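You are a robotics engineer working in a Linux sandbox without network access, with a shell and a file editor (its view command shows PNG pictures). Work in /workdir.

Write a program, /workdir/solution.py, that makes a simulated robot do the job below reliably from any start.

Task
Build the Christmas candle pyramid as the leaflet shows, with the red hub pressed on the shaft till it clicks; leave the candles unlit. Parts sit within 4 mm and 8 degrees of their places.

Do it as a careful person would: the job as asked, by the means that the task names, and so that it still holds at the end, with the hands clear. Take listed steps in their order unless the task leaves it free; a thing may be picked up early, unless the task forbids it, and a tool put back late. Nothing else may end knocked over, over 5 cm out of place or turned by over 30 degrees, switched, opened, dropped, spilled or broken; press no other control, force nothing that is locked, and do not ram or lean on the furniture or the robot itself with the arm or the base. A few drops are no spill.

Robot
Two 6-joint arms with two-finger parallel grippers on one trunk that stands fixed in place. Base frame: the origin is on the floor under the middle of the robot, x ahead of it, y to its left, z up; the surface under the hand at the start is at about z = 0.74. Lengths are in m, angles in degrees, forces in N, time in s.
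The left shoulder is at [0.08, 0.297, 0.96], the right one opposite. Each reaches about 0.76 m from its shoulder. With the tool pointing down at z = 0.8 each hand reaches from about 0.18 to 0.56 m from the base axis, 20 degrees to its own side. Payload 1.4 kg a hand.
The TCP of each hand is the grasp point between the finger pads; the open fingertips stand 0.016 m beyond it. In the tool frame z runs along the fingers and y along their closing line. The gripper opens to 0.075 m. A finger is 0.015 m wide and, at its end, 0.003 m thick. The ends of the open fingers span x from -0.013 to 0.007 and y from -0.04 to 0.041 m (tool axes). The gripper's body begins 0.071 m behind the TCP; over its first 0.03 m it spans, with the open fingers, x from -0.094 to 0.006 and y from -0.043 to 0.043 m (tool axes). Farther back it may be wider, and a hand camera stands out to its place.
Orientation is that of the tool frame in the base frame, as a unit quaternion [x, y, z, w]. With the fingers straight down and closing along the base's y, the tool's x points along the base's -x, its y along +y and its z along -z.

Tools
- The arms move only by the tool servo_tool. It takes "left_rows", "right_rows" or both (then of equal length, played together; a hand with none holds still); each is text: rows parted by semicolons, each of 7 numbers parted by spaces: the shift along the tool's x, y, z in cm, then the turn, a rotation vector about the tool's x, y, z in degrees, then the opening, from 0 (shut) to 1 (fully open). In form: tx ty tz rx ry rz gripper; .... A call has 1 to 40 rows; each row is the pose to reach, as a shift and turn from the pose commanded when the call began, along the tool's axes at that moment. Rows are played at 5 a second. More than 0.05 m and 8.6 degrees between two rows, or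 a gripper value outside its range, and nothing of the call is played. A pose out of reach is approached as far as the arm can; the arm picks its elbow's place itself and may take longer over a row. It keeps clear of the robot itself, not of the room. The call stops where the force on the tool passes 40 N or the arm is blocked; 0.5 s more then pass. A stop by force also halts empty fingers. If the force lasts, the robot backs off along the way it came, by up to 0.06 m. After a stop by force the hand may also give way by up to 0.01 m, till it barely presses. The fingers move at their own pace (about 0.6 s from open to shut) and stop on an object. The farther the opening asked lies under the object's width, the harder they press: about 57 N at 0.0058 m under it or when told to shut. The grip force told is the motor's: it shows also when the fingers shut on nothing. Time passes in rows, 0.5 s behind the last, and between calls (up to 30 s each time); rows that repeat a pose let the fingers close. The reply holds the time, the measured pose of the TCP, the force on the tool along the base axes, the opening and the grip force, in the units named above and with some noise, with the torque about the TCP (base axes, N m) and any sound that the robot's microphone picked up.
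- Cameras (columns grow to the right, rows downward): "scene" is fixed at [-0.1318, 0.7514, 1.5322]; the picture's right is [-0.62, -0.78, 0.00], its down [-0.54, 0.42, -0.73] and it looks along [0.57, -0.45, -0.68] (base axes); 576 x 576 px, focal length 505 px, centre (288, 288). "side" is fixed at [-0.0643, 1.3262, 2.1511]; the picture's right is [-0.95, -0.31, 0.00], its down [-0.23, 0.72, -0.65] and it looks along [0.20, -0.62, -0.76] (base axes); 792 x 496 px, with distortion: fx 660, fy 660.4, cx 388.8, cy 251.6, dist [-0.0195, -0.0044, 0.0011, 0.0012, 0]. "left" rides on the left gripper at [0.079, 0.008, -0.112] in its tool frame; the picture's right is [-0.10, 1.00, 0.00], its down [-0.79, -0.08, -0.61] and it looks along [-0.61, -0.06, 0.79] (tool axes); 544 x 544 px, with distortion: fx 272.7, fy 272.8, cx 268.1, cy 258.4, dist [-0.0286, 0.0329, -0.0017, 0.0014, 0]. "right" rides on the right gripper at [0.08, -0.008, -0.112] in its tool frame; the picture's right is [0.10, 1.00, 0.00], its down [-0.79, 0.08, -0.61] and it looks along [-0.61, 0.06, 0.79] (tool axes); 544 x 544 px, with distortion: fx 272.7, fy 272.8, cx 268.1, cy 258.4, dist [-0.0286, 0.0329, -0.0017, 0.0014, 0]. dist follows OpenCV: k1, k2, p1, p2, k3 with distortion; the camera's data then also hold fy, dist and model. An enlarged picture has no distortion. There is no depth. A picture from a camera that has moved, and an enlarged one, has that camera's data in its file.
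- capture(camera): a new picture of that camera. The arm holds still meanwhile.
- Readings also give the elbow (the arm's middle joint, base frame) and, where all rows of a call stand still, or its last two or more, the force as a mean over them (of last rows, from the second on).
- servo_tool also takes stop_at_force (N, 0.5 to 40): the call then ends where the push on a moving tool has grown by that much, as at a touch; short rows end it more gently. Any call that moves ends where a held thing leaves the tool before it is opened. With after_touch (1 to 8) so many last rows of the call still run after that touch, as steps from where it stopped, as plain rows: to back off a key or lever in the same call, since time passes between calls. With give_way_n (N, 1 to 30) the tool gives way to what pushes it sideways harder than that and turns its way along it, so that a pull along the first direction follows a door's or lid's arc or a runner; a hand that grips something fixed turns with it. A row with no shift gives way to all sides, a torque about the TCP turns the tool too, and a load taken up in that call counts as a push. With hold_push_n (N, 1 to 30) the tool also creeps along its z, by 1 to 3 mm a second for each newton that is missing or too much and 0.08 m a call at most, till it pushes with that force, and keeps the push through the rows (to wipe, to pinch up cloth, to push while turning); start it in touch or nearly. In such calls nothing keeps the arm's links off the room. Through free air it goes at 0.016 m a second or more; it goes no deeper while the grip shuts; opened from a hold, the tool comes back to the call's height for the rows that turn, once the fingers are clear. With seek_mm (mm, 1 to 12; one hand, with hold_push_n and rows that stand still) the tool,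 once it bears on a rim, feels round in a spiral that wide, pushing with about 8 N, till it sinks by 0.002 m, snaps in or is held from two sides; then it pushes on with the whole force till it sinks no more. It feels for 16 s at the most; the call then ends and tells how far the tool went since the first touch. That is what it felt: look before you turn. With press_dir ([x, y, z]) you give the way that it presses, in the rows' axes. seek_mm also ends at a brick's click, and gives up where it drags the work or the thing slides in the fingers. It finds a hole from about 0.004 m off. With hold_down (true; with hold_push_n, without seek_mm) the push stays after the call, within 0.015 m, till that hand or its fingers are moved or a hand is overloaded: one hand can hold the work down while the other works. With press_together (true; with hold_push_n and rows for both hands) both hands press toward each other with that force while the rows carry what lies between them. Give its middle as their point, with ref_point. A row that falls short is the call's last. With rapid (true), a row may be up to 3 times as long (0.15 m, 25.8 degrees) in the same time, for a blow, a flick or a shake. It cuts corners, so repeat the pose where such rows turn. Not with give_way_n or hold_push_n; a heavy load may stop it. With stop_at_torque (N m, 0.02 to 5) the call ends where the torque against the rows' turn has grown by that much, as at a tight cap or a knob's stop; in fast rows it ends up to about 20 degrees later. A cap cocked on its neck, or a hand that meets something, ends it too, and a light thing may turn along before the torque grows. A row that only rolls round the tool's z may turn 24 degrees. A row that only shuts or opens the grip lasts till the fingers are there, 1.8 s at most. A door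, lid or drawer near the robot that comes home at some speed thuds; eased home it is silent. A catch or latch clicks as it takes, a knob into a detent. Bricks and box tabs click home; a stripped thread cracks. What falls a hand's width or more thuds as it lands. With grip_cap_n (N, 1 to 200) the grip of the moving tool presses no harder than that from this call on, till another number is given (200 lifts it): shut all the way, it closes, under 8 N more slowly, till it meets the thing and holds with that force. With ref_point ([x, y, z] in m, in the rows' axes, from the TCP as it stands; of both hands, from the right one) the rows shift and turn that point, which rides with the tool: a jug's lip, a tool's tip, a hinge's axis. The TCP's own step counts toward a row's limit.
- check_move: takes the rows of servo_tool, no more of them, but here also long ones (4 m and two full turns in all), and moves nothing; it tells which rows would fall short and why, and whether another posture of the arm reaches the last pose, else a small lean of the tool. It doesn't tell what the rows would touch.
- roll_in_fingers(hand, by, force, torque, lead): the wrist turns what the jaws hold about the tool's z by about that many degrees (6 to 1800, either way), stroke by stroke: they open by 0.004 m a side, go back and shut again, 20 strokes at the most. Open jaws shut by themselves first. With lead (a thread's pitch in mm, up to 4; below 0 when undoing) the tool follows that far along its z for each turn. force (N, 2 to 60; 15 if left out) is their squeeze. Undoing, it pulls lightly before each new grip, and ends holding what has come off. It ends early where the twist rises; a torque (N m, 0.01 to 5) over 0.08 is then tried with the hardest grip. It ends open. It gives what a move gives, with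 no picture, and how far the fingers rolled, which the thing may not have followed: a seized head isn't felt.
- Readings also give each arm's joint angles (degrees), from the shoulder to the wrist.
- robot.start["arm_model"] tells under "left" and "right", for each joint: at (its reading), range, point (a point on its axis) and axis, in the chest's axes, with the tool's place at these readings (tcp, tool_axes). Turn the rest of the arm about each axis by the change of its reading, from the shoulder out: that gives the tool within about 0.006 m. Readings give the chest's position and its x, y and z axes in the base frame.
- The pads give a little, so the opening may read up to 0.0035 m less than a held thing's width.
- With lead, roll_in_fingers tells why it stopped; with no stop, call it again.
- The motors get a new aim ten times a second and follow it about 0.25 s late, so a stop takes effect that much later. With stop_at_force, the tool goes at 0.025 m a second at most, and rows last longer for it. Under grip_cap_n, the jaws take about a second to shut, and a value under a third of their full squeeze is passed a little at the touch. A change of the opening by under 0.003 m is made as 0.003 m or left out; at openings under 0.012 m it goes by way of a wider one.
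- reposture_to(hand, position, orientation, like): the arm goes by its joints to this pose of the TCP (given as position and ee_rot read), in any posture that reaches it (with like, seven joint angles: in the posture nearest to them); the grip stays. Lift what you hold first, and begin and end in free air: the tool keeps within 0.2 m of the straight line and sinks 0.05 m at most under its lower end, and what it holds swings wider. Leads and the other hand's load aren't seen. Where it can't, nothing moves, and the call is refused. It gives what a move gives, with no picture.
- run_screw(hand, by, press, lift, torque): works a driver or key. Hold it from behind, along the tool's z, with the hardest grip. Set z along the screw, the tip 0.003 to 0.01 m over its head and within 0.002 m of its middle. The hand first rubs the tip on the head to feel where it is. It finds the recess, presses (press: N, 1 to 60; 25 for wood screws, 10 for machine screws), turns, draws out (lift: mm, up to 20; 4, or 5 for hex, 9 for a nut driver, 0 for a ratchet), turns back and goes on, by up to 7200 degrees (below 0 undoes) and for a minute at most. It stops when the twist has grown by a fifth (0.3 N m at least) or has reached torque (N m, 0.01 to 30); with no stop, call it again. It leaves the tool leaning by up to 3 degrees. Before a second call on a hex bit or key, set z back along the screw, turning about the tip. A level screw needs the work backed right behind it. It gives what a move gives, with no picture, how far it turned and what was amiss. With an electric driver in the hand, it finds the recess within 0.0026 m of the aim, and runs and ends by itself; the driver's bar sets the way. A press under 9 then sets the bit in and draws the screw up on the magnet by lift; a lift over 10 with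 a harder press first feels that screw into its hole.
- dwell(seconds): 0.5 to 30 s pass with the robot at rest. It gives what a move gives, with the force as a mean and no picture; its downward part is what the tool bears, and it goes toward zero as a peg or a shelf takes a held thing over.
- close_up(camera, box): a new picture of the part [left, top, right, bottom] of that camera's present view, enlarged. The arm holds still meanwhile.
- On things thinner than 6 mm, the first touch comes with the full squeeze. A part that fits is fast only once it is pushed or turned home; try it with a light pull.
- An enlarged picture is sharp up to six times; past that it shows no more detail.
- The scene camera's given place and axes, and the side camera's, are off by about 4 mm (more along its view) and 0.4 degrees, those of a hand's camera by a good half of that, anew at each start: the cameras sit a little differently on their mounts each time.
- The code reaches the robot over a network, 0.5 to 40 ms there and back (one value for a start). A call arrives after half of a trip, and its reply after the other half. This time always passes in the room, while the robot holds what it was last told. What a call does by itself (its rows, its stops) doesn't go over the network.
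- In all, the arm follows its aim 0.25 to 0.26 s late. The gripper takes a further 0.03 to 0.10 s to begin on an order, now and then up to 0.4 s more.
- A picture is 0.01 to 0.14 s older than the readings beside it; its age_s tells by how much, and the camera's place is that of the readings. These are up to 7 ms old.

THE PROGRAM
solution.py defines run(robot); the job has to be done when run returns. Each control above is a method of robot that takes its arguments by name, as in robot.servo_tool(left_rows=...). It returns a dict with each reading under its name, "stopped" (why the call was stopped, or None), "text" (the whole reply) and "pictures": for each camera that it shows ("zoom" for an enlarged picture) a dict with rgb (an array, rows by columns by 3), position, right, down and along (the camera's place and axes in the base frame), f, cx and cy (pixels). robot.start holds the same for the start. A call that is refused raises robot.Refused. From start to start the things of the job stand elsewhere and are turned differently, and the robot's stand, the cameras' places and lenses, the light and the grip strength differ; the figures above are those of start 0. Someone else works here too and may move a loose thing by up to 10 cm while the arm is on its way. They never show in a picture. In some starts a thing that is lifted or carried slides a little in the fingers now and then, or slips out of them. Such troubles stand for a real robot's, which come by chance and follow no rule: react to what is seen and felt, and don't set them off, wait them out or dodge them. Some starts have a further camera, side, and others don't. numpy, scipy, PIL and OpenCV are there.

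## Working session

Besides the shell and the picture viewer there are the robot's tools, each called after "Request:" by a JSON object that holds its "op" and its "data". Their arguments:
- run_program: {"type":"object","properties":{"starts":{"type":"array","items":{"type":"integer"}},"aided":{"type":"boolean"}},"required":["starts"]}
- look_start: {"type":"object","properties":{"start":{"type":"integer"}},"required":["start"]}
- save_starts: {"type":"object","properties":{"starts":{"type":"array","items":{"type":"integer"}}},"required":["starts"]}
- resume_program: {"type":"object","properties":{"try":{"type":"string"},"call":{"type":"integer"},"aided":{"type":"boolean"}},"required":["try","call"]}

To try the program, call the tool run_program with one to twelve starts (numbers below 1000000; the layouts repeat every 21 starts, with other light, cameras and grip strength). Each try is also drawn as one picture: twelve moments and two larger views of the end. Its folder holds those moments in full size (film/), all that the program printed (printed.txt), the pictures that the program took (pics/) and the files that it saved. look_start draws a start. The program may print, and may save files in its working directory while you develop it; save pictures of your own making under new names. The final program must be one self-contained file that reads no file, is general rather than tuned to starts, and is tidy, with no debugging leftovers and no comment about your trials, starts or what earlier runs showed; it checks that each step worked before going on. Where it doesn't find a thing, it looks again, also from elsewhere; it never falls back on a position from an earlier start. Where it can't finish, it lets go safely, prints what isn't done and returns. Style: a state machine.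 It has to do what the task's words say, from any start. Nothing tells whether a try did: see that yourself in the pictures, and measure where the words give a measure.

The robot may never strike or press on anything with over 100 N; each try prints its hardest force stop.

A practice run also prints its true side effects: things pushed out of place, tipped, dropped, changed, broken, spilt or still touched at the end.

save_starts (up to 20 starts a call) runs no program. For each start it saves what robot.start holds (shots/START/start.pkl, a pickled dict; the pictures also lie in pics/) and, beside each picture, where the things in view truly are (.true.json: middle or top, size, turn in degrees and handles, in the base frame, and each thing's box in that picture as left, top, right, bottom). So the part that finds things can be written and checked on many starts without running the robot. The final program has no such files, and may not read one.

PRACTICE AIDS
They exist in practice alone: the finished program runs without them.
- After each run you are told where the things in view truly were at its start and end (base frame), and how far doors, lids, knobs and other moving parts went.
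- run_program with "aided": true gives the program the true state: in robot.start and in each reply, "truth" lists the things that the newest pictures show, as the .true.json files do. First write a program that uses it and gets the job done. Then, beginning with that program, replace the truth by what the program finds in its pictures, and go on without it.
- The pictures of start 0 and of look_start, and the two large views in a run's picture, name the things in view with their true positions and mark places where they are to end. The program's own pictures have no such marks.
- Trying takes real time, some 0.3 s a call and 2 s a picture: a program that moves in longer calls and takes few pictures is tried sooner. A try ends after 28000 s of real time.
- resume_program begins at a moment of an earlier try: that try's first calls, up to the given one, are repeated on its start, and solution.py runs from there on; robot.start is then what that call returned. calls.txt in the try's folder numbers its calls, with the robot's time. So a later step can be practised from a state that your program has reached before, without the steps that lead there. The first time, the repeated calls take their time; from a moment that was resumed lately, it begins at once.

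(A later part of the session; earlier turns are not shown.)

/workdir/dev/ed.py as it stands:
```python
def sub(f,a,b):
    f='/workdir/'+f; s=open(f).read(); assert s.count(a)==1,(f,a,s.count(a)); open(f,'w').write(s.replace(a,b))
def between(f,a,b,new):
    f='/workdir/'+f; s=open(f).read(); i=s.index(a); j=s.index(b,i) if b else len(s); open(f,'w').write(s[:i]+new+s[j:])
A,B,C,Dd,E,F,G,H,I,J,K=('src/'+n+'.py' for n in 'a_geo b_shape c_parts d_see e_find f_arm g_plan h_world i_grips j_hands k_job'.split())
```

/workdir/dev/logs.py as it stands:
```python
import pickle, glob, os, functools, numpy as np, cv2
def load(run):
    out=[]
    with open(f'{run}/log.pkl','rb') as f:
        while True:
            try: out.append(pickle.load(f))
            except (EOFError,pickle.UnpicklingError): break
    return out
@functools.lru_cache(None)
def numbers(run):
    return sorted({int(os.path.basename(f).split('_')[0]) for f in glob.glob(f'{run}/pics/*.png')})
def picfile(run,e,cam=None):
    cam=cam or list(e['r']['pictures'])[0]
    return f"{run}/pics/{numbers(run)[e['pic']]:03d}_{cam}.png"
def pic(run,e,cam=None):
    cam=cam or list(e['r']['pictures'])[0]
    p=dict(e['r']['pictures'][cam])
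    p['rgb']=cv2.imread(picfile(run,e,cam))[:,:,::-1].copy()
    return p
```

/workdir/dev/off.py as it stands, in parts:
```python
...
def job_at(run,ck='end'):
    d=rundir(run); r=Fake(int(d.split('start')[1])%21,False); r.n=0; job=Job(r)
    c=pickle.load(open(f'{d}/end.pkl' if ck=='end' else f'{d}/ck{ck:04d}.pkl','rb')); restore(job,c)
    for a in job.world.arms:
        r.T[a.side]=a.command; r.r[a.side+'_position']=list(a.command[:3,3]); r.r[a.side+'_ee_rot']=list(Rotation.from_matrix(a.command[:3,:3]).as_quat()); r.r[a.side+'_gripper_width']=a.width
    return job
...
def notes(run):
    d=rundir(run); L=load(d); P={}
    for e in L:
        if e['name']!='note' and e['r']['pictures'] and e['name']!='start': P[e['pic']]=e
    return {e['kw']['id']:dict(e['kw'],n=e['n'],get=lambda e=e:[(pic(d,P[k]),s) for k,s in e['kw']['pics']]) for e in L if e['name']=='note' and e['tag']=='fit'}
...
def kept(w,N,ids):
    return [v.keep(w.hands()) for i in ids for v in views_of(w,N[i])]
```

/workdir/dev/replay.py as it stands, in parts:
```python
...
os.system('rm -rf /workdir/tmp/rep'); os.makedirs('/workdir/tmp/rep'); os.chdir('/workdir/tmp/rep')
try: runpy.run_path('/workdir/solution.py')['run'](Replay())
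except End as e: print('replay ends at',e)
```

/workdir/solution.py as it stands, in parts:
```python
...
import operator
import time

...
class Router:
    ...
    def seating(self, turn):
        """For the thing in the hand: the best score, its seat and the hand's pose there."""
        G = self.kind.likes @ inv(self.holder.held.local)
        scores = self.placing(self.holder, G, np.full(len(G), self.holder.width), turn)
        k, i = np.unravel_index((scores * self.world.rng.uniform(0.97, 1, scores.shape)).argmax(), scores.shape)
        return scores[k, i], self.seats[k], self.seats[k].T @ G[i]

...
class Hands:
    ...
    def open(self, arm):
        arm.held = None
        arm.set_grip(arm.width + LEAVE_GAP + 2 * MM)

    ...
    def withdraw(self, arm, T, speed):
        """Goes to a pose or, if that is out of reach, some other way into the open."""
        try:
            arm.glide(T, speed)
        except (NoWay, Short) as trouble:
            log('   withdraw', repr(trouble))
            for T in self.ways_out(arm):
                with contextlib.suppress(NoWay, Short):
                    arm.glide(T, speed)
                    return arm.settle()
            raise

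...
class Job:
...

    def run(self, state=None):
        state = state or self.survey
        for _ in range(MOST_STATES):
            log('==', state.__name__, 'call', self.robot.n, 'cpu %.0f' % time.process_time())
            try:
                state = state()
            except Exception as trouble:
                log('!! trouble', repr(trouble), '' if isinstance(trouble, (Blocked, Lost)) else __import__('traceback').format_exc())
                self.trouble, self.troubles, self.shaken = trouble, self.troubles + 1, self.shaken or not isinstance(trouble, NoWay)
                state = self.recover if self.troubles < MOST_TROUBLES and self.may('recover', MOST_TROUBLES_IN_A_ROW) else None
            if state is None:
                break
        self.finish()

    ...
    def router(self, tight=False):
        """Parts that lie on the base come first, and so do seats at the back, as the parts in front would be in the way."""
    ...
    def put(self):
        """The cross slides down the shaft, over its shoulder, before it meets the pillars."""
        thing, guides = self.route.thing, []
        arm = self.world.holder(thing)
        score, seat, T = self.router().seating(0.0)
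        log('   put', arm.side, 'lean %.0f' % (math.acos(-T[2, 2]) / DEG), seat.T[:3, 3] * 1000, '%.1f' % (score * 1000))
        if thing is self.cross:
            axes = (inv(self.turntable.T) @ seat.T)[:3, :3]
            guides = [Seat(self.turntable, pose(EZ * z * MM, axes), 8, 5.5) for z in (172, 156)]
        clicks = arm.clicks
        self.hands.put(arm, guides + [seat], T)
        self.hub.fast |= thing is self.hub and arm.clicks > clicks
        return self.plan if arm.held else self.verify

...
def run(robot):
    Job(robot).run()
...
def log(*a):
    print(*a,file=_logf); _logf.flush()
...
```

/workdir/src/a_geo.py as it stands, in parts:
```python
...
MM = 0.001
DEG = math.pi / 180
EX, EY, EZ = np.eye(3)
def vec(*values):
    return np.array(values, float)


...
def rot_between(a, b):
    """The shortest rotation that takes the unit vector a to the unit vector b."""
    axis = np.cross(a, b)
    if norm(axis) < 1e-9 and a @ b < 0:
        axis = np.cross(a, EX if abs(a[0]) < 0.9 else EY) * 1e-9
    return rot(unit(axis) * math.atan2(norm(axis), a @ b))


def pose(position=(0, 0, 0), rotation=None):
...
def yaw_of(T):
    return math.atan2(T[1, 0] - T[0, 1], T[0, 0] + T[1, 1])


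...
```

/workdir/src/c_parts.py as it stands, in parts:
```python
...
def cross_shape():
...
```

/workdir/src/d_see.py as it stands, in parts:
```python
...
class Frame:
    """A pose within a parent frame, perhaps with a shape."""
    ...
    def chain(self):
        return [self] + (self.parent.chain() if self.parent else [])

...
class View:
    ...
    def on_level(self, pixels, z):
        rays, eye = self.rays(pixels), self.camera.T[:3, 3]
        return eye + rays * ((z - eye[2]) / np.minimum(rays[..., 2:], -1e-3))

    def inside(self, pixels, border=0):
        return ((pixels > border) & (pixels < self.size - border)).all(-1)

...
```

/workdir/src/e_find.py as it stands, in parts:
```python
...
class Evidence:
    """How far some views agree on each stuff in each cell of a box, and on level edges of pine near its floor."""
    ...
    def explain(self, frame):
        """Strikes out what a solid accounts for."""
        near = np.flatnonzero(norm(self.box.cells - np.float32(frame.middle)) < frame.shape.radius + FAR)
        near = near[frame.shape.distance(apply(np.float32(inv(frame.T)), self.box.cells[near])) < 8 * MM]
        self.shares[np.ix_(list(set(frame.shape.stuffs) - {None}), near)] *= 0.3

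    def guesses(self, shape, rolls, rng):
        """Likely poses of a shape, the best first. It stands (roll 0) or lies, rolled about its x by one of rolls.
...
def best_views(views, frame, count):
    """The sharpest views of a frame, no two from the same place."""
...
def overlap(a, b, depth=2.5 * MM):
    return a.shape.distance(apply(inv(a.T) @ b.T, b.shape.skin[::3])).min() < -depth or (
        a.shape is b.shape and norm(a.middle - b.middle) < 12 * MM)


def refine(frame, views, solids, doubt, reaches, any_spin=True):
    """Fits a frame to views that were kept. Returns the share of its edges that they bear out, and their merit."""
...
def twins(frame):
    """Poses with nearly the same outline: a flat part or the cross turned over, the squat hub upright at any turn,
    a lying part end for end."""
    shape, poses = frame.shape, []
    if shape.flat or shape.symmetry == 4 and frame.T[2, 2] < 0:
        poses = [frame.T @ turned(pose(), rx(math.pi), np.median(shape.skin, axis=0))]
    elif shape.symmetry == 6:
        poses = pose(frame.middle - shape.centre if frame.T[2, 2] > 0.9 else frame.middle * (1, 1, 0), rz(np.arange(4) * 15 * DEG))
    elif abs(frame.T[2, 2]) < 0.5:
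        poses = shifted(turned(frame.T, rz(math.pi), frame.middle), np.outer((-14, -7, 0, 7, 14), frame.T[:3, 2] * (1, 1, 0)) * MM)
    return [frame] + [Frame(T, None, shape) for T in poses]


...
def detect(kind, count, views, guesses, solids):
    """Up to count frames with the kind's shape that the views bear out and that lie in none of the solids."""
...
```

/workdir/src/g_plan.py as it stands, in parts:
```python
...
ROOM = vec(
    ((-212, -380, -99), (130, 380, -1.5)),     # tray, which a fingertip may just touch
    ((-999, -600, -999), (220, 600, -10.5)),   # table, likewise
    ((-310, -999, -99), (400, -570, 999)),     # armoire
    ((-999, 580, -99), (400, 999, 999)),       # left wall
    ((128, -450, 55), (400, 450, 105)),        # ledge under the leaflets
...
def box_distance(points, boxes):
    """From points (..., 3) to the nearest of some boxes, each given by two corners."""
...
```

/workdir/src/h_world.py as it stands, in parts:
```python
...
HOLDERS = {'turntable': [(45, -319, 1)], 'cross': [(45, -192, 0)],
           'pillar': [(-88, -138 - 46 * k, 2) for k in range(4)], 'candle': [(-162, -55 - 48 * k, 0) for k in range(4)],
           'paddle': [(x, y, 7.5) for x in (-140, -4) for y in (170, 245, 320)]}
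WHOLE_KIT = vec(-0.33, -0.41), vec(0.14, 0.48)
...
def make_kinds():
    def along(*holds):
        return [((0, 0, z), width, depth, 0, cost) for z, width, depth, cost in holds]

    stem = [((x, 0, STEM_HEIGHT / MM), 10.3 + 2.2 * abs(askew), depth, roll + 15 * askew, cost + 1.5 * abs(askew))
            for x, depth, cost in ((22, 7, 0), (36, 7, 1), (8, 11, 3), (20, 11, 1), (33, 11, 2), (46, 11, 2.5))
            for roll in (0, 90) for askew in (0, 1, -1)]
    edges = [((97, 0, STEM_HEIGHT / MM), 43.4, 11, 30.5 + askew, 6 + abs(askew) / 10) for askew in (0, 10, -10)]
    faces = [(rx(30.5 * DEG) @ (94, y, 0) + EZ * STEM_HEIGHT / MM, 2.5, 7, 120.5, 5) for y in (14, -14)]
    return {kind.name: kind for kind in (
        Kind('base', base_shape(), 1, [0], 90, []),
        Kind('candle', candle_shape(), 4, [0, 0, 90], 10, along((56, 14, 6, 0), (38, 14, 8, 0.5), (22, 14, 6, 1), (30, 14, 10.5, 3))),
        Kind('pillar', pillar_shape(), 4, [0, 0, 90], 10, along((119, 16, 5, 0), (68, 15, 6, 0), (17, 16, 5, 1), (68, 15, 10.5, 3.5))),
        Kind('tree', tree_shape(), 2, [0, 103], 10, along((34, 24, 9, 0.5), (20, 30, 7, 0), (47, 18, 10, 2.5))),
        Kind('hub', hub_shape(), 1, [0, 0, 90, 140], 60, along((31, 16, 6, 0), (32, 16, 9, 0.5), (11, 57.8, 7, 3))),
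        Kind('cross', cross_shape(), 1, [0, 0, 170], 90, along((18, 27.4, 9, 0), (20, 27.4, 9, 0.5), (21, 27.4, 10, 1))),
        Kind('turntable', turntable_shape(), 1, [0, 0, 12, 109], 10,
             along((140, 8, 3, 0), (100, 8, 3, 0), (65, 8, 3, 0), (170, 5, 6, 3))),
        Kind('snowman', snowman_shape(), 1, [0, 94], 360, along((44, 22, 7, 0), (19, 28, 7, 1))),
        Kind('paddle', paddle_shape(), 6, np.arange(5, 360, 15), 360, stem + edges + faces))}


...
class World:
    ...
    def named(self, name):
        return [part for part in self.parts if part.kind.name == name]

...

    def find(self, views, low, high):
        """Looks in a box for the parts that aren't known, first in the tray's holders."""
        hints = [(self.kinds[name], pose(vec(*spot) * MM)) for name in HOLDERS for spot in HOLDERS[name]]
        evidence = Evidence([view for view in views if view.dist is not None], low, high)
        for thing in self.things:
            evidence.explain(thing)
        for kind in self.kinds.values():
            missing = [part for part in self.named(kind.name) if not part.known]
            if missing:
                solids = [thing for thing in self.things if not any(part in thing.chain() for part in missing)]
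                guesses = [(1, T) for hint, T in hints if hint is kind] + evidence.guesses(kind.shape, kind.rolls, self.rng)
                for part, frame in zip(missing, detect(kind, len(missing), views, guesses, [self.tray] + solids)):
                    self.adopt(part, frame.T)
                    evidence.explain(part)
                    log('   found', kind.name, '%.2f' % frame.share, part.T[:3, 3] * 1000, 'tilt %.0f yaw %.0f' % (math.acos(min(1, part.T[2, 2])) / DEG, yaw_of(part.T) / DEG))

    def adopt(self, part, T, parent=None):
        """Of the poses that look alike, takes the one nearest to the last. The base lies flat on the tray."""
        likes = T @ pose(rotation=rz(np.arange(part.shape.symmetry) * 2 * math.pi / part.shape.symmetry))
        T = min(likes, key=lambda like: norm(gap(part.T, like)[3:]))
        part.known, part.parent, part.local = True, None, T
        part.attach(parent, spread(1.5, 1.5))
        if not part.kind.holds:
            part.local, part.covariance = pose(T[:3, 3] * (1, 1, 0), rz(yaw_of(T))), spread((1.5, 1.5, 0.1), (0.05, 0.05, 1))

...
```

View /workdir/runs/042_start187/film.png

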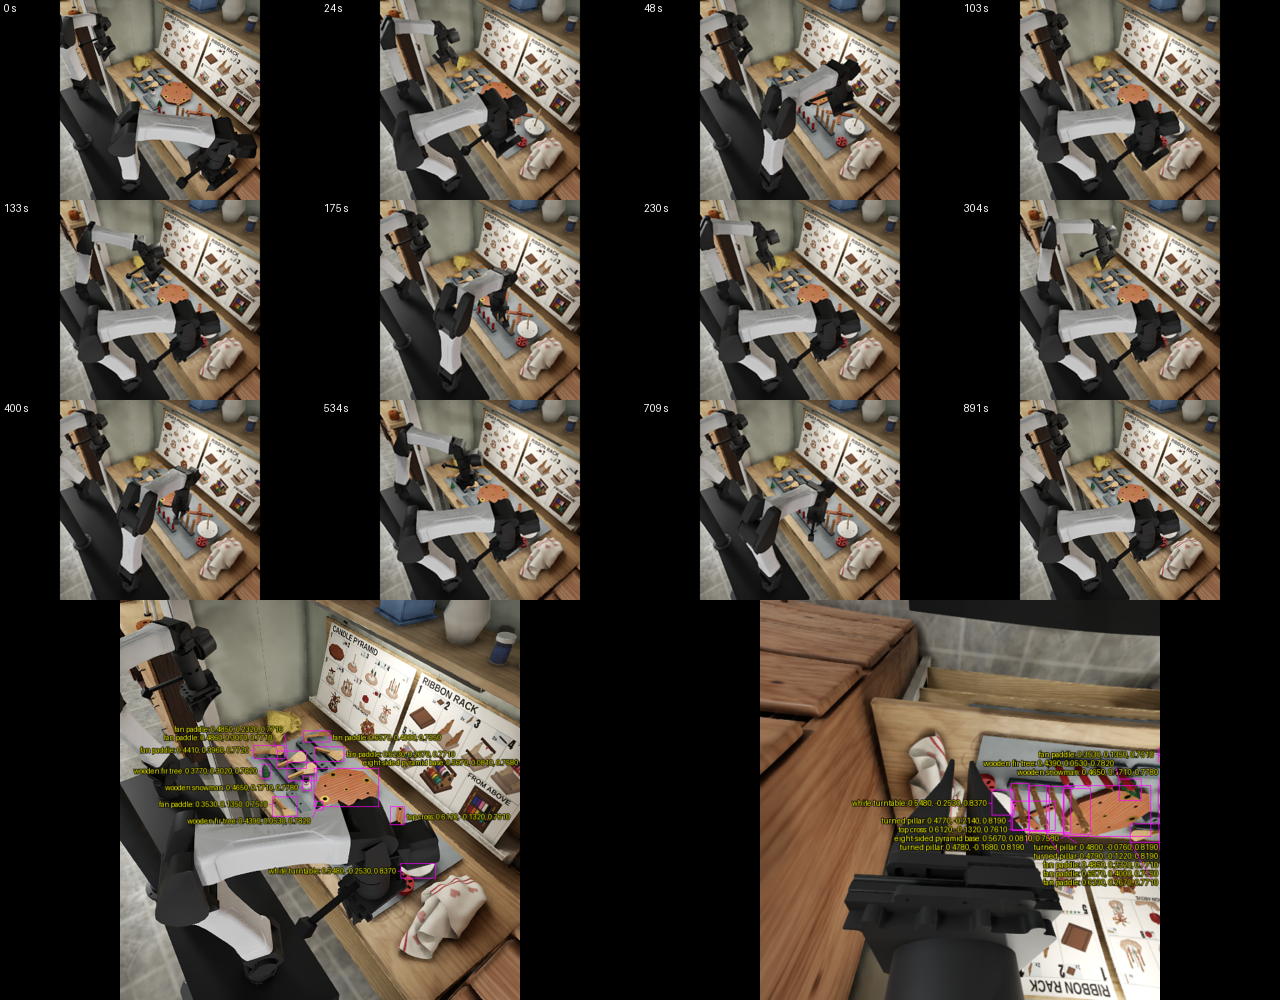

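```bash
cd /workdir; cat > dev/final.py <<'E'
# builds the tidy solution.py from src/
import ast,glob,re
text=''.join(open(f).read() for f in sorted(glob.glob('/workdir/src/*.py')))
lines=[l for l in text.split('\n') if not l.lstrip().startswith('log(') and not l.rstrip().endswith('# dev') and l!='import time']
text='\n'.join(lines)
def sub(a,b):
    global text
    assert text.count(a)==1,(a,text.count(a)); text=text.replace(a,b)
sub("""    def run(self, state=None):
        state = state or self.survey
""","""    def run(self):
        state = self.survey
""")
sub("except (NoWay, Short) as trouble:","except (NoWay, Short):")
sub("score, seat, T = self.router().seating(0.0)","seat, T = self.router().seating(0.0)[1:]")
text=open('/workdir/dev/head.txt').read()+text
open('/workdir/solution.py','w').write(text)
tree=ast.parse(text)
for fn in ast.walk(tree):
    if isinstance(fn,ast.FunctionDef):
        names=[n for n in ast.walk(fn) if isinstance(n,ast.Name)]
        used={n.id for n in names if isinstance(n.ctx,ast.Load)}
        idle={n.id for n in names if isinstance(n.ctx,ast.Store)}|{a.arg for a in fn.args.args}
        if idle-used-{'_','self'}: print('unused in',fn.name,idle-used-{'_','self'})
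words=re.findall(r'\w+',text)
for node in ast.walk(tree):
    name=node.name if isinstance(node,(ast.FunctionDef,ast.ClassDef)) else node.attr if isinstance(node,ast.Attribute) and isinstance(node.ctx,ast.Store) else node.id if isinstance(node,ast.Name) and isinstance(node.ctx,ast.Store) and node.id.isupper() else None
    if name and words.count(name)<2 and not name.startswith('__'): print('once only',name)
print(len(text.split('\n')),'lines; longest',max(map(len,text.split('\n'))))
E
cat > dev/head.txt <<'E'
"""Builds the Christmas candle pyramid in the leaflet's order: base, turntable, figures, pillars, cross,
candles, hub (pressed till it clicks) and paddles.

The hands' cameras match models of the tray and the parts against their pictures. That tells where the
parts are, and where the soft arms truly are. Grips, hand-overs and ways are planned from what was seen,
and each grip and each fit is measured before the next step. The state machine is the class Job, at the end.
"""

E
python3 dev/final.py && python3 -m py_compile solution.py; grep -n -E "\blog\(|time\.|robot\.n\b|truth|open\(|pickle|__import__|\bdev\b|print\(" solution.py; cat src/d_see.py
```

```text
once only rot_between
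once only on_level
2986 lines; longest 148
569:    return np.log(rgb + np.float32(8)) @ np.float32([(1 / 3, 1, 1), (1 / 3, 0, -2), (1 / 3, -1, 1)])
839:        return steps[(np.log(belief + 0.08).sum(1) * min(1, 80 / len(rows)) - 6 * np.log1p(strain / 12)).argmax()]
1178:    that of the TCP by a warp of some millimetres; the first is nearer the truth, but rows go by the second.
2416:    def open(self, arm):
2473:            self.open(arm)
2485:        self.open(giver)
2556:        self.open(arm)
2573:        self.open(arm)
2599:        self.open(arm)
2617:                self.open(arm)
2649:        self.open(arm)
2981:        print('Not done: %s. Last trouble: %s.' % (', '.join(undone), self.trouble) if undone else 'The pyramid is built.')


# ---------------------------------------------------------------------------------------------
# Seeing: frames with uncertain poses are fitted so that their shapes' edges lie on the pictures'.
# ---------------------------------------------------------------------------------------------

def spread(shift, turn):
    """A pose's covariance from its deviations in millimetres and degrees, for all axes or each."""
    return np.diag(np.concatenate([np.ones(3) * shift * MM, np.ones(3) * turn * DEG]) ** 2 + 1e-12)


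class Frame:
    """A pose within a parent frame, perhaps with a shape."""

    def __init__(self, local, parent=None, shape=None):
        self.local, self.parent, self.shape = np.array(local), parent, shape

    @property
    def T(self):
        return self.local if self.parent is None else self.parent.T @ self.local

    @property
    def middle(self):
        return apply(self.T, self.shape.centre)

    def chain(self):
        return [self] + (self.parent.chain() if self.parent else [])

    def attach(self, parent):
        self.local = self.T if parent is None else inv(parent.T) @ self.T
        self.parent = parent


def camera_pose(picture):
    u, _, v = np.linalg.svd(np.column_stack([picture['right'], picture['down'], picture['along']]))
    return pose(picture['position'], u @ v)


def log_colour(rgb):
    """Brightness, warmth (red over blue) and hue (purple over green), all as logarithms."""
    return np.log(rgb + np.float32(8)) @ np.float32([(1 / 3, 1, 1), (1 / 3, 0, -2), (1 / 3, -1, 1)])


GREY = 140
CONTRAST = np.float32((1, 1.4, 1.4))
COLOUR_RANGES = np.float32([
    [(2.8, 0.4, 0.04), (5.5, 1.3, 0.42)],        # TEAK
    [(3.4, 0.3, -0.22), (5.6, 1.08, 0.0)],       # PINE
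    [(2.8, 0.75, 0.75), (5.2, 2.2, 2.2)],        # RED
    [(2.6, -0.25, -1.6), (4.7, 0.15, -0.7)],     # GREEN
    [(4.2, 0.04, -0.05), (6.0, 0.18, 0.05)],     # WHITE
    [(1.0, 0.0, -0.1), (4.5, 0.2, 0.12)],        # BLACK
    [(1.0, -0.25, -0.12), (5.5, 0.04, 0.06)],    # TRAY
    [(1.0, -1.0, -1.0), (3.9, 2.2, 2.2)],        # HOLE
    [(4.0, 0.0, -0.65), (6.0, 1.3, 0.05)],       # BRASS
    [(3.5, 0.8, -0.25), (5.4, 2.0, 0.35)]])      # ORANGE


def resemblance(logs, stuff, softness=(0.4, 0.14, 0.1)):
    """How well balanced colours suit a stuff, from 0 to 1."""
    ranges = COLOUR_RANGES[stuff]
    excess = np.maximum(np.maximum(ranges[..., 0, :] - logs, logs - ranges[..., 1, :]), 0)
    return 1 / (1 + excess ** 2 @ np.float32(softness) ** -2)


class View:
    """A picture and the frame of its camera. Pixels here are those of a lens without distortion.
    The gain, once it is known, makes the tray a neutral GREY."""

    def __init__(self, picture, camera, gain=None):
        self.camera, self.gain, self.blinds = camera, gain, []
        self.rgb = np.asarray(picture['rgb'], np.uint8)
        self.size = vec(*self.rgb.shape[1::-1])
        self.focal = vec(picture['f'], picture.get('fy', picture['f']))
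        self.middle = vec(picture['cx'], picture['cy'])
        self.dist = picture.get('dist')
        self.levels = [self.rgb]

    def keep(self, blinds):
        """Fixes the camera where it is now, with the solids that are in its way and may move on."""
        self.camera, self.blinds = Frame(self.camera.T), [Frame(solid.T, None, solid.shape) for solid in blinds]
        return self

    def shows(self, points, solids=()):
        shown = self.inside(self.pixels(points)[0], 5)
        for solid in [*self.blinds, *solids]:
            back, margin = inv(solid.T), 2 * MM if solid in self.blinds else -0.2 * MM
            shown[shown] = ~solid.shape.hides(apply(back, self.camera.T[:3, 3]), apply(back, points[shown]), margin)
        return shown

    def pixels(self, points):
        seen = apply(inv(self.camera.T), points)
        depth = np.maximum(seen[..., 2], 1e-3)
        return seen[..., :2] / depth[..., None] * self.focal + self.middle, depth

    def rays(self, pixels):
        flat = (pixels - self.middle) / self.focal
        return unit(np.concatenate([flat, np.ones(flat.shape[:-1] + (1,))], -1) @ self.camera.T[:3, :3].T)

    def on_level(self, pixels, z):
        rays, eye = self.rays(pixels), self.camera.T[:3, 3]
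        return eye + rays * ((z - eye[2]) / np.minimum(rays[..., 2:], -1e-3))

    def inside(self, pixels, border=0):
        return ((pixels > border) & (pixels < self.size - border)).all(-1)

    def distorted(self, pixels):
        if self.dist is None:
            return pixels
        k1, k2, p1, p2, k3 = self.dist
        x, y = np.moveaxis(np.clip((pixels - self.middle) / self.focal, -2, 2), -1, 0)
        r2 = x * x + y * y
        scale = 1 + r2 * (k1 + r2 * (k2 + r2 * k3))
        return np.stack([x * scale + 2 * p1 * x * y + p2 * (r2 + 2 * x * x),
                         y * scale + 2 * p2 * x * y + p1 * (r2 + 2 * y * y)], -1) * self.focal + self.middle

    def sample(self, pixels, level=0):
        """Colours at a two-dimensional array of pixels, blurred by halving the picture level times."""
        while len(self.levels) <= level:
            self.levels.append(cv2.pyrDown(self.levels[-1]))
        where = ((self.distorted(pixels) - 0.5) / 2 ** level).astype(np.float32)
        colours = cv2.remap(self.levels[level], where, None, cv2.INTER_LINEAR, borderMode=cv2.BORDER_REPLICATE)
        return np.float32(colours) if self.gain is None else colours * self.gain

    def balance(self, tray):
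        """Sets the gain from the brighter of the greyish pixels on the tray's top."""
        self.gain = None
        pixels = self.pixels(apply(tray.T, tray.shape.skin[np.abs(tray.shape.skin[:, 2]) < 0.1 * MM]))[0]
        colours = self.sample(pixels[self.inside(pixels, 5)][None])[0]
        logs = log_colour(colours)
        self.gain = GREY / np.median(colours[(norm(logs[:, 1:]) < 0.4) & (logs[:, 0] > np.percentile(logs[:, 0], 40))], 0)
        return self.gain


class Outline:
    """The points of some frames' edges that show in a view."""

    def __init__(self, view, frames, solids, spacing=5.0, most=150):
        self.view = view
        eye = view.camera.T[:3, 3]
        found = []
        for k, frame in enumerate(frames):
            T = frame.T
            local, tangent, own, other, lottery = frame.shape.outline(apply(inv(T), eye))
            point = apply(T, local)
            pixel, depth = view.pixels(point)
            step = view.pixels(point + tangent @ T[:3, :3].T * frame.shape.spacing * MM)[0] - pixel
            chance = np.where(view.inside(pixel, 5) & (depth > 0.03), norm(step) / spacing, 0)
            limit = most * (3 if frame.shape.radius > 0.1 else 1.5)
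            keep = lottery < chance * min(1, limit / max(chance.sum(), 1))
            found.append((local[keep], point[keep], unit(step[keep]), own[keep], other[keep], np.full(keep.sum(), k)))
        local, point, tangent, own, other, owner = (np.concatenate(column) for column in zip(*found))
        shown = np.ones(len(point), bool)
        for solid in [*solids, *view.blinds]:
            back = inv(solid.T)
            mine = owner == (frames.index(solid) if solid in frames else -1)
            for group, margin in ((mine, -0.25 * MM), (~mine, getattr(solid, 'blur', 0.6 * MM))):
                i = np.flatnonzero(group & shown)
                if len(i):
                    shown[i] = ~solid.shape.hides(apply(back, eye), apply(back, point[i]), margin)
        self.frames = frames
        self.local, self.tangent, self.own, self.other, self.owner = (
            column[shown] for column in (local, tangent, own, other, owner))
        self.mirroring = np.array([frame.shape.mirrors(apply(inv(frame.T), eye)) for frame in frames])[self.owner]
        self.normal = self.tangent[:, ::-1] * (-1, 1)
        self.pixel, self.depth = view.pixels(point[shown])

    def __len__(self):
        return len(self.owner)

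    def points(self):
        poses = np.array([frame.T for frame in self.frames])[self.owner]
        return np.einsum('pij,pj->pi', poses[:, :3, :3], self.local) + poses[:, :3, 3]

    def weights(self):
        """An edge with the same stuff on both sides often doesn't show, so little hangs on its being found."""
        view, points = self.view, self.points()
        eye, faint = view.camera.T[:3, 3], self.own == self.other
        beside = view.rays(view.pixels(points)[0] + self.normal * (1.2 * MM * view.focal[0] / self.depth)[:, None])
        for k, frame in enumerate(self.frames):
            i = np.flatnonzero((self.owner == k) & (self.other < 0))
            if len(i) and frame.shape.radius < 0.1:
                faint[i] = frame.shape.hides(apply(inv(frame.T), eye), apply(inv(frame.T), eye + beside[i]), 0)
        return np.where(faint, 0.25, 1)

    def linearise(self, free):
        """How far each point has moved along its normal, and how that changes with the free frames."""
        view, points = self.view, self.points()
        pixel, depth = view.pixels(points)
        scaled = self.normal * view.focal
        slope = np.column_stack([scaled, -(self.normal * (pixel - view.middle)).sum(1)]) / depth[:, None]
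        slope = slope @ view.camera.T[:3, :3].T
        jacobian = np.zeros((len(points), 6 * len(free)))
        chains, watcher = [frame.chain() for frame in self.frames], view.camera.chain()
        for k, frame in enumerate(free):
            sign = (np.array([frame in chain for chain in chains], int) - (frame in watcher))[self.owner]
            i = np.flatnonzero(sign)
            if len(i):
                axes = frame.parent.T[:3, :3] if frame.parent else np.eye(3)
                push = slope[i] * sign[i, None]
                jacobian[i, 6 * k:6 * k + 3] = push @ axes
                jacobian[i, 6 * k + 3:6 * k + 6] = np.cross(points[i] - frame.T[:3, 3], push) @ axes
        return ((pixel - self.pixel) * self.normal).sum(1), jacobian

    def measure(self, reach):
        """Finds the three likeliest edges within reach pixels across each point."""
        level = int(np.clip(math.ceil(math.log2(max(reach, 1) / 14)), 0, 3))
        self.reach, self.stride = reach, 2 ** level
        stride = self.stride
        half = math.ceil(reach / stride) + 3
        line = self.pixel[:, None] + np.arange(-half, half + 1)[:, None] * stride * self.normal[:, None]
        before, middle, after = (self.view.sample(line + k * stride * self.tangent[:, None], level)
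                                 for k in (-1.5, 0, 1.5))
        colour = (before + middle + after) / 3
        slope = norm(colour[:, 2:] - colour[:, :-2])
        sideways = norm(after - before)[:, 2:-2] * (2 / 3)
        left, peak, right = slope[:, :-2], slope[:, 1:-1], slope[:, 2:]
        logs = log_colour(colour)
        inner, outer = logs[:, :-4], logs[:, 4:]
        contrast = norm((outer - inner) * CONTRAST)
        score = contrast ** 2 / (contrast ** 2 + 0.15 ** 2) * peak ** 2 / (peak ** 2 + 4 * sideways ** 2 + 25)
        own, other = self.own[:, None], self.other[:, None]
        score *= np.where(own == HOLE, np.clip((outer[..., 0] - inner[..., 0]) / 0.2, 0.1, 1), 1)
        if self.view.gain is not None:
            beyond = resemblance(outer, np.where(other < 0, own, other))
            shade = np.clip((3.2 - inner[..., 0]) / 0.5, 0, 0.8) * (own == GREEN) + 0.8 * self.mirroring[:, None]
            score *= np.where(own == HOLE, 1, np.maximum(resemblance(inner, own), shade))
            score *= np.where(other >= 0, beyond, 1 - 0.35 * beyond * (own != TRAY))
        score *= (peak > left) & (peak >= right) & self.view.inside(line[:, 2:-2], 2 * stride)
        offset = np.arange(2 - half, half - 1) + (right - left) / np.maximum(2 * (2 * peak - left - right), 1e-6)
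        best = np.argsort(-score, 1)[:, :3]
        self.score = np.take_along_axis(score, best, 1)
        self.offset = np.where(self.score > 0, np.take_along_axis(offset, best, 1), 0) * stride


class Fit:
    """Moves the free frames (a dict of each to its covariance) to match the views, pass by pass.
    Each pass looks for edges within its reach, in millimetres."""

    def __init__(self, views, frames, solids, free, reaches=(4, 1.5), most=150):
        self.free, self.rng = list(free), np.random.default_rng(0)
        priors = [frame.local.copy() for frame in self.free]
        self.information = np.zeros((6 * len(free),) * 2)
        for k, frame in enumerate(self.free):
            self.information[6 * k:6 * k + 6, 6 * k:6 * k + 6] = np.linalg.inv(free[frame])
        self.covariance = np.linalg.inv(self.information)
        for reach in reaches:
            self.outlines = [o for o in (Outline(view, frames, solids, most=most) for view in views) if len(o)]
            if not self.outlines:
                break
            for o in self.outlines:
                o.measure(max(3.0, reach * MM * o.view.focal[0] / np.median(o.depth)))
            self.gather(frames)
            for shares in ((0.5, 0.35, 0.25, 0.18), (0.12, 0.12)):
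                moved, jacobian = (np.concatenate(c) for c in zip(*(o.linearise(self.free) for o in self.outlines)))
                wish = np.concatenate([gap(frame.local, prior) for frame, prior in zip(self.free, priors)])
                miss, step = self.offset - moved[:, None], np.zeros(len(wish))
                if reach > 2 and len(shares) > 2:
                    for k in range(0, len(wish), 6):
                        step[k:k + 6] = self.explore(jacobian[:, k:k + 6], miss - (jacobian @ step)[:, None],
                                                     self.information[k:k + 6, k:k + 6], wish[k:k + 6])
                    shares = shares[2:]
                steps, stiffness = self.descend(step[None], slice(None), jacobian, miss, self.information, wish, shares)
                self.covariance = np.linalg.inv(stiffness[0])
                for frame, step in zip(self.free, steps.reshape(-1, 6)):
                    frame.local = nudged(frame.local, step)
            miss = (miss - (jacobian @ steps[0])[:, None]) / np.maximum(1.2 * self.stride, reach / 4 * self.scale)[:, None]
            self.marks = (self.score * np.exp(-0.5 * miss ** 2)).max(1)
        self.frames, self.weights = frames, np.concatenate([o.weights() for o in self.outlines] + [np.zeros(0)])

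    def gather(self, frames):
        """Pools the outlines' measurements. The errors of a shape don't average out over its points."""
        self.offset, self.score, self.owner = (np.concatenate([getattr(o, name) for o in self.outlines])
                                               for name in ('offset', 'score', 'owner'))
        self.reach, self.stride = (np.concatenate([np.full(len(o), getattr(o, name)) for o in self.outlines])
                                   for name in ('reach', 'stride'))
        self.scale = np.concatenate([o.view.focal[0] * MM / o.depth for o in self.outlines])
        worth = np.array([40 if frame.shape.radius > 0.1 else 20 for frame in frames])
        self.crowd = np.maximum(np.bincount(self.owner, minlength=len(frames)) / worth, 1)[self.owner]

    def likelihood(self, rows, miss, share):
        width = np.maximum(0.8 * self.stride[rows], self.reach[rows] * share)
        return self.score[rows] * np.exp(-0.5 * (miss / width[:, None]) ** 2), width

    def descend(self, steps, rows, jacobian, miss, information, wish, shares):
        """Improves several steps at once, trusting the edges within ever smaller shares of the reach."""
        for share in shares:
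            belief, width = self.likelihood(rows, miss - (steps @ jacobian.T)[..., None], share)
            noise = (1.5 * width) ** 2 + (0.3 * self.scale[rows]) ** 2 * self.crowd[rows]
            belief /= (belief.sum(-1, keepdims=True) + 0.08) * noise[:, None]
            stiffness = information + (jacobian.T * belief.sum(-1)[:, None]) @ jacobian
            pull = information @ wish + (belief * miss).sum(-1) @ jacobian
            steps = np.linalg.solve(stiffness, pull[..., None])[..., 0]
        return steps, stiffness

    def explore(self, jacobian, miss, information, wish, count=40):
        """The best step for one frame, among those that begin with a few edges drawn by lot."""
        rows = np.flatnonzero(jacobian.any(1) & (self.score[:, 0] > 0.15))
        if len(rows) < 8:
            return np.zeros(6)
        rows = rows[::1 + len(rows) // 300]
        jacobian, miss, score = jacobian[rows], miss[rows], self.score[rows]
        point, which = np.divmod(self.rng.choice(score.size, (count, 5), p=score.ravel() / score.sum()), 3)
        slopes = jacobian[point] / self.stride[rows][point, None] / 2
        pull = information @ wish + np.einsum('hpd,hp->hd', slopes, miss[point, which] / self.stride[rows][point] / 2)
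        steps = np.linalg.solve(information + np.swapaxes(slopes, 1, 2) @ slopes, pull[..., None])[..., 0]
        steps[0] = self.descend(np.zeros((1, 6)), rows, jacobian, miss, information, wish, (0.5, 0.35))[0]
        steps = self.descend(steps, rows, jacobian, miss, information, wish, (0.25, 0.18, 0.12))[0]
        belief = self.likelihood(rows, miss - (steps @ jacobian.T)[..., None], 0.1)[0].sum(-1)
        strain = np.einsum('hi,ij,hj->h', steps - wish, information, steps - wish)
        return steps[(np.log(belief + 0.08).sum(1) * min(1, 80 / len(rows)) - 6 * np.log1p(strain / 12)).argmax()]

    def support(self, frame=None):
        """The share of the frame's visible edge points that found an edge, and their number."""
        if not self.outlines:
            return 0.0, 0
        mine = np.ones(len(self.owner), bool) if frame is None else self.owner == self.frames.index(frame)
        return self.weights[mine & (self.marks > 0.25)].sum() / max(self.weights[mine].sum(), 1), mine.sum()

    def spread(self, frame):
        k = 6 * self.free.index(frame)
        return self.covariance[k:k + 6, k:k + 6]
```

```bash
cd /workdir/dev; export OMP_NUM_THREADS=1 OPENBLAS_NUM_THREADS=1; cat > /tmp/e.py <<'E'
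from ed import *
between(A,"def rot_between(a, b):","def pose(","")
between(Dd,"    def on_level(self","    def inside(","")
E
PYTHONPATH=$PYTHONPATH:/workdir/dev python3 /tmp/e.py; python3 final.py; cat base.py | head -20; cat > t20.py <<'E'
# t20 RUN NAME CALL: the search for a part on the views of the survey that begins at that call
from off import *
import sys,base
run,name,call=sys.argv[1],sys.argv[2],int(sys.argv[3]); N=notes(run); job=job_at(run); w=job.world
ids=[i for i,n in N.items() if call<=n['n']<=call+44 and not n['loose']]
views=kept(w,N,ids); kind=w.kinds[name]; part=w.named(name)[0]; part.known=False
if __name__=='__main__':
    ev=Evidence([v for v in views if v.dist is not None],*WHOLE_KIT)
    for t in w.things: ev.explain(t)
    solids=[w.tray]+w.things
    for seed in range(2):
        G=ev.guesses(kind.shape,kind.rolls,np.random.default_rng(seed))
        for s,T in G[:7]:
            f=Frame(T,None,kind.shape); ov=[o.kind.name for o in solids[1:] if overlap(f,o,6*MM)]
            m=refine(f,best_views(views,f,3),solids,4,(9,6,3))
            print('%.2f'%s,T[:3,3]*1000,T[:3,2],ov,'->',f.T[:3,3]*1000,f.T[:3,2],np.array(m),f.seen[1],[o.kind.name for o in solids[1:] if overlap(f,o)])
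        print([(f.T[:3,3]*1000,f.T[:3,2],f.seen) for f in detect(kind,1,views,G,solids)])
E
(timeout 120 python3 t20.py 042_start187 turntable 474 > ../tmp/o1 2>&1 & timeout 120 python3 t20.py 042_start170 cross 527 > ../tmp/o2 2>&1; wait); cat ../tmp/o1 ../tmp/o2; awk '/^== /{n=$4} n>=446 && n<=458' ../runs/042_start172/dev.txt | cut -c1-150 | head -14
```

```text
2974 lines; longest 148
import sys,os; sys.path.insert(0,'/workdir/dev')
for _f in sorted(os.listdir('/workdir/src')):
    if _f.endswith('.py'): exec(compile(open('/workdir/src/'+_f).read(),_f,'exec'))
from logs import *
np.set_printoptions(precision=2,suppress=True,linewidth=190)
def save(f,im): cv2.imwrite(f,np.ascontiguousarray(im[:,:,::-1]))
def read_pose(r,h): return pose(r[h+'_position'],Rotation.from_quat(r[h+'_ee_rot']).as_matrix())
def overlay(view,frames,solids=None,scale=1,fit=None,size=None):
    if size: scale=size/view.rgb.shape[1]
    im=cv2.resize(view.rgb,None,fx=scale,fy=scale,interpolation=cv2.INTER_CUBIC if scale>=1 else cv2.INTER_AREA)
    if fit:
        for o,sup in zip(fit.outlines,np.split(getattr(fit,'marks',np.zeros(0)),np.cumsum([len(o) for o in fit.outlines])[:-1])):
            if o.view is view:
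                px=view.distorted(view.pixels(o.points())[0])*scale
                for p,s in zip(px,sup): cv2.circle(im,tuple(np.int32((p-.5)*16)),10,(0,255,0) if s>.25 else (255,0,255),-1,cv2.LINE_AA,4)
    elif frames:
        o=Outline(view,frames,solids or frames,spacing=4/scale,most=2000)
        for p in view.distorted(o.pixel)*scale: cv2.circle(im,tuple(np.int32((p-.5)*16)),8,(0,255,255),-1,cv2.LINE_AA,4)
    return im
def grid(ims,cols):
0.47 [ -10.31 -424.13   -5.44] [-0.13  0.06  0.99] [] -> [  -6.71 -427.9    -3.14] [-0.13  0.15  0.98] [ 0.1  -8.58] 368 []
0.45 [ -57.61 -440.02   54.77] [-0.93  0.22 -0.3 ] [] -> [ -53.09 -429.11   40.38] [-0.96  0.2  -0.18] [ 0.1  -8.84] 384 []
0.45 [ -17.71 -424.01   48.63] [ 0.14  0.99 -0.08] [] -> [ -19.54 -422.49   42.18] [ 0.16  0.99 -0.03] [ 0.1  -9.13] 421 []
0.45 [ -57.69 -440.44   54.77] [-0.93  0.23 -0.3 ] [] -> [ -51.64 -437.8    34.36] [-0.97  0.21 -0.16] [ 0.11 -8.7 ] 388 []
0.44 [  -7.21 -423.83   -5.05] [-0.14  0.03  0.99] [] -> [  -6.67 -429.01   -3.89] [-0.18  0.18  0.97] [ 0.09 -8.79] 362 []
0.43 [ -52.58 -437.93   50.34] [-0.96  0.15 -0.23] [] -> [ -50.43 -433.74   33.28] [-0.98  0.12 -0.14] [ 0.08 -9.16] 379 []
0.42 [ -33.46 -417.29   49.92] [-0.16  0.95 -0.26] [] -> [ -16.98 -412.02   31.54] [-0.41  0.91 -0.11] [ 0.12 -9.44] 484 []
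[]
0.49 [ -17.26 -421.89   46.  ] [ 0.18  0.98 -0.07] [] -> [ -20.43 -421.01   41.2 ] [ 0.19  0.98 -0.01] [ 0.1  -9.22] 423 []
0.43 [ -33.32 -450.48    2.31] [-0.02 -0.02  1.  ] [] -> [ -29.53 -449.98   -8.89] [-0.03 -0.02  1.  ] [ 0.19 -6.57] 340 []
0.43 [ -36.7  -419.75   53.13] [-0.07  1.   -0.06] [] -> [ -30.46 -421.6    41.44] [-0.08  1.   -0.04] [ 0.18 -7.57] 415 []
0.43 [-298.3    51.93   66.95] [ 1.   -0.01  0.09] [] -> [-290.01   56.97   75.7 ] [0.99 0.02 0.1 ] [ 0.15 -8.24] 414 []
0.43 [ -25.17 -426.3    47.13] [ 0.22  0.95 -0.2 ] [] -> [ -25.25 -424.78   34.5 ] [ 0.23  0.97 -0.12] [ 0.12 -8.29] 371 []
0.42 [-294.11  128.97   45.4 ] [ 0.86 -0.5   0.07] [] -> [-293.77  137.84   61.62] [ 0.8  -0.59 -0.07] [  0.02 -10.95] 421 []
0.41 [ -36.76 -438.57   -2.29] [ 0.25 -0.26  0.93] [] -> [ -32.27 -450.19  -13.95] [ 0.08 -0.06  1.  ] [ 0.17 -7.14] 348 []
[]
0.43 [  34.95 -122.48   35.81] [ 0.01 -0.14 -0.99] [] -> [  45.46 -120.36   32.9 ] [-0.02  0.21 -0.98] [ 0.12 -9.87] 472 ['pillar']
0.39 [  45.72 -117.34   23.98] [-0.03  0.25 -0.97] [] -> [  43.84 -113.27   24.12] [-0.22  0.24 -0.95] [ 0.24 -6.06] 317 ['base']
0.39 [-72.8   41.85  43.69] [ 0.4   0.19 -0.9 ] [] -> [-72.1   44.82  38.11] [ 0.48  0.19 -0.86] [  0.05 -11.43] 473 ['base', 'pillar', 'snowman']
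0.39 [ 52.41 -73.52  37.89] [ 0.06 -0.05 -1.  ] [] -> [ 42.25 -67.43  37.98] [ 0.25 -0.04 -0.97] [ 0.14 -8.12] 353 ['base', 'pillar', 'turntable']
0.38 [  63.18 -115.99   -0.48] [0. 0. 1.] [] -> [  56.87 -107.62    2.42] [-0.  0.  1.] [ 0.11 -7.53] 294 []
0.38 [ 39.64 -97.9   45.79] [-0.29  0.09 -0.95] [] -> [ 36.57 -91.42  38.71] [-0.19  0.1  -0.98] [ 0.26 -5.73] 317 ['tree']
0.36 [ 52.87 -93.7   39.12] [ 0.13 -0.09 -0.99] [] -> [ 63.67 -90.06  29.6 ] [ 0.06  0.04 -1.  ] [ 0.13 -8.5 ] 369 ['base', 'pillar', 'turntable']
[]
0.47 [  52.29 -121.95   32.9 ] [-0.07 -0.01 -1.  ] [] -> [  53.48 -116.82   28.47] [-0.12 -0.17 -0.98] [  0.08 -10.17] 428 ['base', 'pillar']
0.46 [-71.11 -27.75  36.85] [-0.1  0.  -1. ] [] -> [-70.12 -26.57  31.39] [-0.33 -0.17 -0.93] [ 0.11 -9.84] 452 ['base', 'turntable']
0.46 [-70.72 -27.14  36.77] [-0.07 -0.01 -1.  ] [] -> [-73.95 -31.84  26.96] [ 0.05 -0.02 -1.  ] [  0.07 -11.57] 523 ['pillar', 'turntable']
0.46 [ 17.39 -78.51  37.97] [ 0.01 -0.09 -1.  ] [] -> [ 16.24 -85.3   39.91] [-0.02  0.1  -1.  ] [ 0.17 -7.44] 337 []
0.45 [  63.52 -123.04   26.88] [-0.21  0.08 -0.97] [] -> [  65.1  -122.56   20.3 ] [-0.4  -0.18 -0.9 ] [ 0.19 -8.  ] 440 []
0.44 [  45.11 -110.53   30.27] [ 0.02  0.21 -0.98] [] -> [  50.28 -109.16   29.51] [-0.13  0.15 -0.98] [ 0.16 -8.93] 460 ['base', 'pillar']
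0.44 [-80.53  37.45  36.53] [-0.05 -0.   -1.  ] [] -> [-74.2   32.79  37.32] [-0.37  0.02 -0.93] [  0.11 -10.65] 528 ['base', 'pillar', 'turntable']
[]
== choose call 446 cpu 81
== plan call 446 cpu 81
   route cross 12.3 [('left', 42, array([ 1.,  1., 23.]))] turn 0 0.7s
== take call 446 cpu 81
     look 108 tray 0.85/551 | l   0.5  -0.1  -0.2   0.0  -0.1   0.1 m1
       cross     0.87/382  -0.0  -0.0  -0.2   0.1   0.1   0.1 | sd   0.5   0.4   0.4   0.2   0.2   0.2
      hover [-0.09 -0.73 -0.68] droop [0. 0. 0.] warp [-0.85  0.39 -0.54]
     look 109 tray 0.81/511 | l   0.3   0.9  -0.4   0.0  -0.0   0.2 m4
       cross     0.84/362  -0.0  -0.0   0.0   0.0  -0.0   0.0 | sd   0.4   0.4   0.2   0.1   0.2   0.2
   grasp miss [-0.27 -1.55  0.24] [-3.63  0.88  1.43]
      hover [-0.13 -0.48 -0.31] droop [-0.04 -0.29 -0.27] warp [-0.6   0.17 -0.41]
     look 110 tray 0.79/509 | l   0.0   0.1  -0.1   0.0  -0.0   0.0 m0
       cross     0.84/362  -0.0   0.0   0.0   0.0   0.0  -0.0 | sd   0.3   0.3   0.2   0.1   0.2   0.2
   grasp miss [-0.08 -0.28  0.03] [ 1.09 -0.2   0.72]
```

```bash
cd /workdir/dev; export OMP_NUM_THREADS=1 OPENBLAS_NUM_THREADS=1; cat > /tmp/e.py <<'E'
from ed import *
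sub(H,"cross_shape(), 1, [0, 0, 170]","cross_shape(), 1, [0, 12, 170]")
sub(E,"shape.symmetry == 4 and frame.T[2, 2] < 0:","shape.symmetry == 4 and (frame.T[2, 2] < 0.999 or frame.T[2, 3] > 10 * MM):")
between(H,"    def find(self, views, low, high):","    def adopt(",'''    def find(self, views, low, high):
        """Looks in a box for the parts that aren't known, first in the tray's holders.
        Where a cloth or the like has drawn the guesses to itself, it is struck out for another round."""
        hints = [(self.kinds[name], pose(vec(*spot) * MM)) for name in HOLDERS for spot in HOLDERS[name]]
        evidence = Evidence([view for view in views if view.dist is not None], low, high)
        for thing in self.things:
            evidence.explain(thing)
        for kind in [*self.kinds.values()] + [kind for kind in self.kinds.values() if kind.count == 1] * 3:
            missing = [part for part in self.named(kind.name) if not part.known]
            if missing:
                solids = [thing for thing in self.things if not any(part in thing.chain() for part in missing)]
                guesses = evidence.guesses(kind.shape, kind.rolls, self.rng)
                found = detect(kind, len(missing), views, [(1, T) for hint, T in hints if hint is kind] + guesses, [self.tray] + solids)
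                for part, frame in zip(missing, found):
                    self.adopt(part, frame.T)
                    evidence.explain(part)
                    log('   found', kind.name, '%.2f' % frame.share, part.T[:3, 3] * 1000, 'tilt %.0f yaw %.0f' % (math.acos(min(1, part.T[2, 2])) / DEG, yaw_of(part.T) / DEG))
                for frame in [Frame(T, None, kind.shape) for _, T in guesses[:40]] if not found else ():
                    if box_distance(frame.middle, ROOM[:1] + np.outer((0, 0.2), EZ)) > 0:
                        evidence.explain(frame)

''')
E
PYTHONPATH=$PYTHONPATH:/workdir/dev python3 /tmp/e.py; cat > t21.py <<'E'
from t20 import *
for seed in range(3):
    part.known=False; w.rng=np.random.default_rng(seed); t=time.time(); w.find(views,*WHOLE_KIT); print(run,call,seed,part.known,'%.0fs'%(time.time()-t),flush=True)
E
( (timeout 150 python3 t21.py 042_start187 turntable 474; timeout 100 python3 t21.py 042_start169 cross 426) > ../tmp/o1 2>&1 & (timeout 120 python3 t21.py 042_start170 cross 527; timeout 100 python3 t21.py 042_start172 cross 405) > ../tmp/o2 2>&1; wait); cat ../tmp/o1 ../tmp/o2
```

```text
042_start187 474 0 False 20s
042_start187 474 1 False 19s
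042_start187 474 2 False 19s
042_start169 426 0 False 4s
042_start169 426 1 False 3s
042_start169 426 2 False 4s
   found cross 0.81 [  46.1  -109.92   14.77] tilt 15 yaw 3
042_start170 527 0 True 10s
   found cross 0.78 [  46.15 -109.94   14.76] tilt 15 yaw 3
042_start170 527 1 True 10s
   found cross 0.81 [  46.1  -109.92   14.77] tilt 15 yaw 3
042_start170 527 2 True 10s
   found cross 0.84 [-78.92 128.63  25.32] tilt 10 yaw 107
042_start172 405 0 True 10s
   found cross 0.85 [-78.93 128.64  25.3 ] tilt 11 yaw 107
042_start172 405 1 True 9s
   found cross 0.85 [-78.93 128.64  25.3 ] tilt 11 yaw 107
042_start172 405 2 True 9s
```

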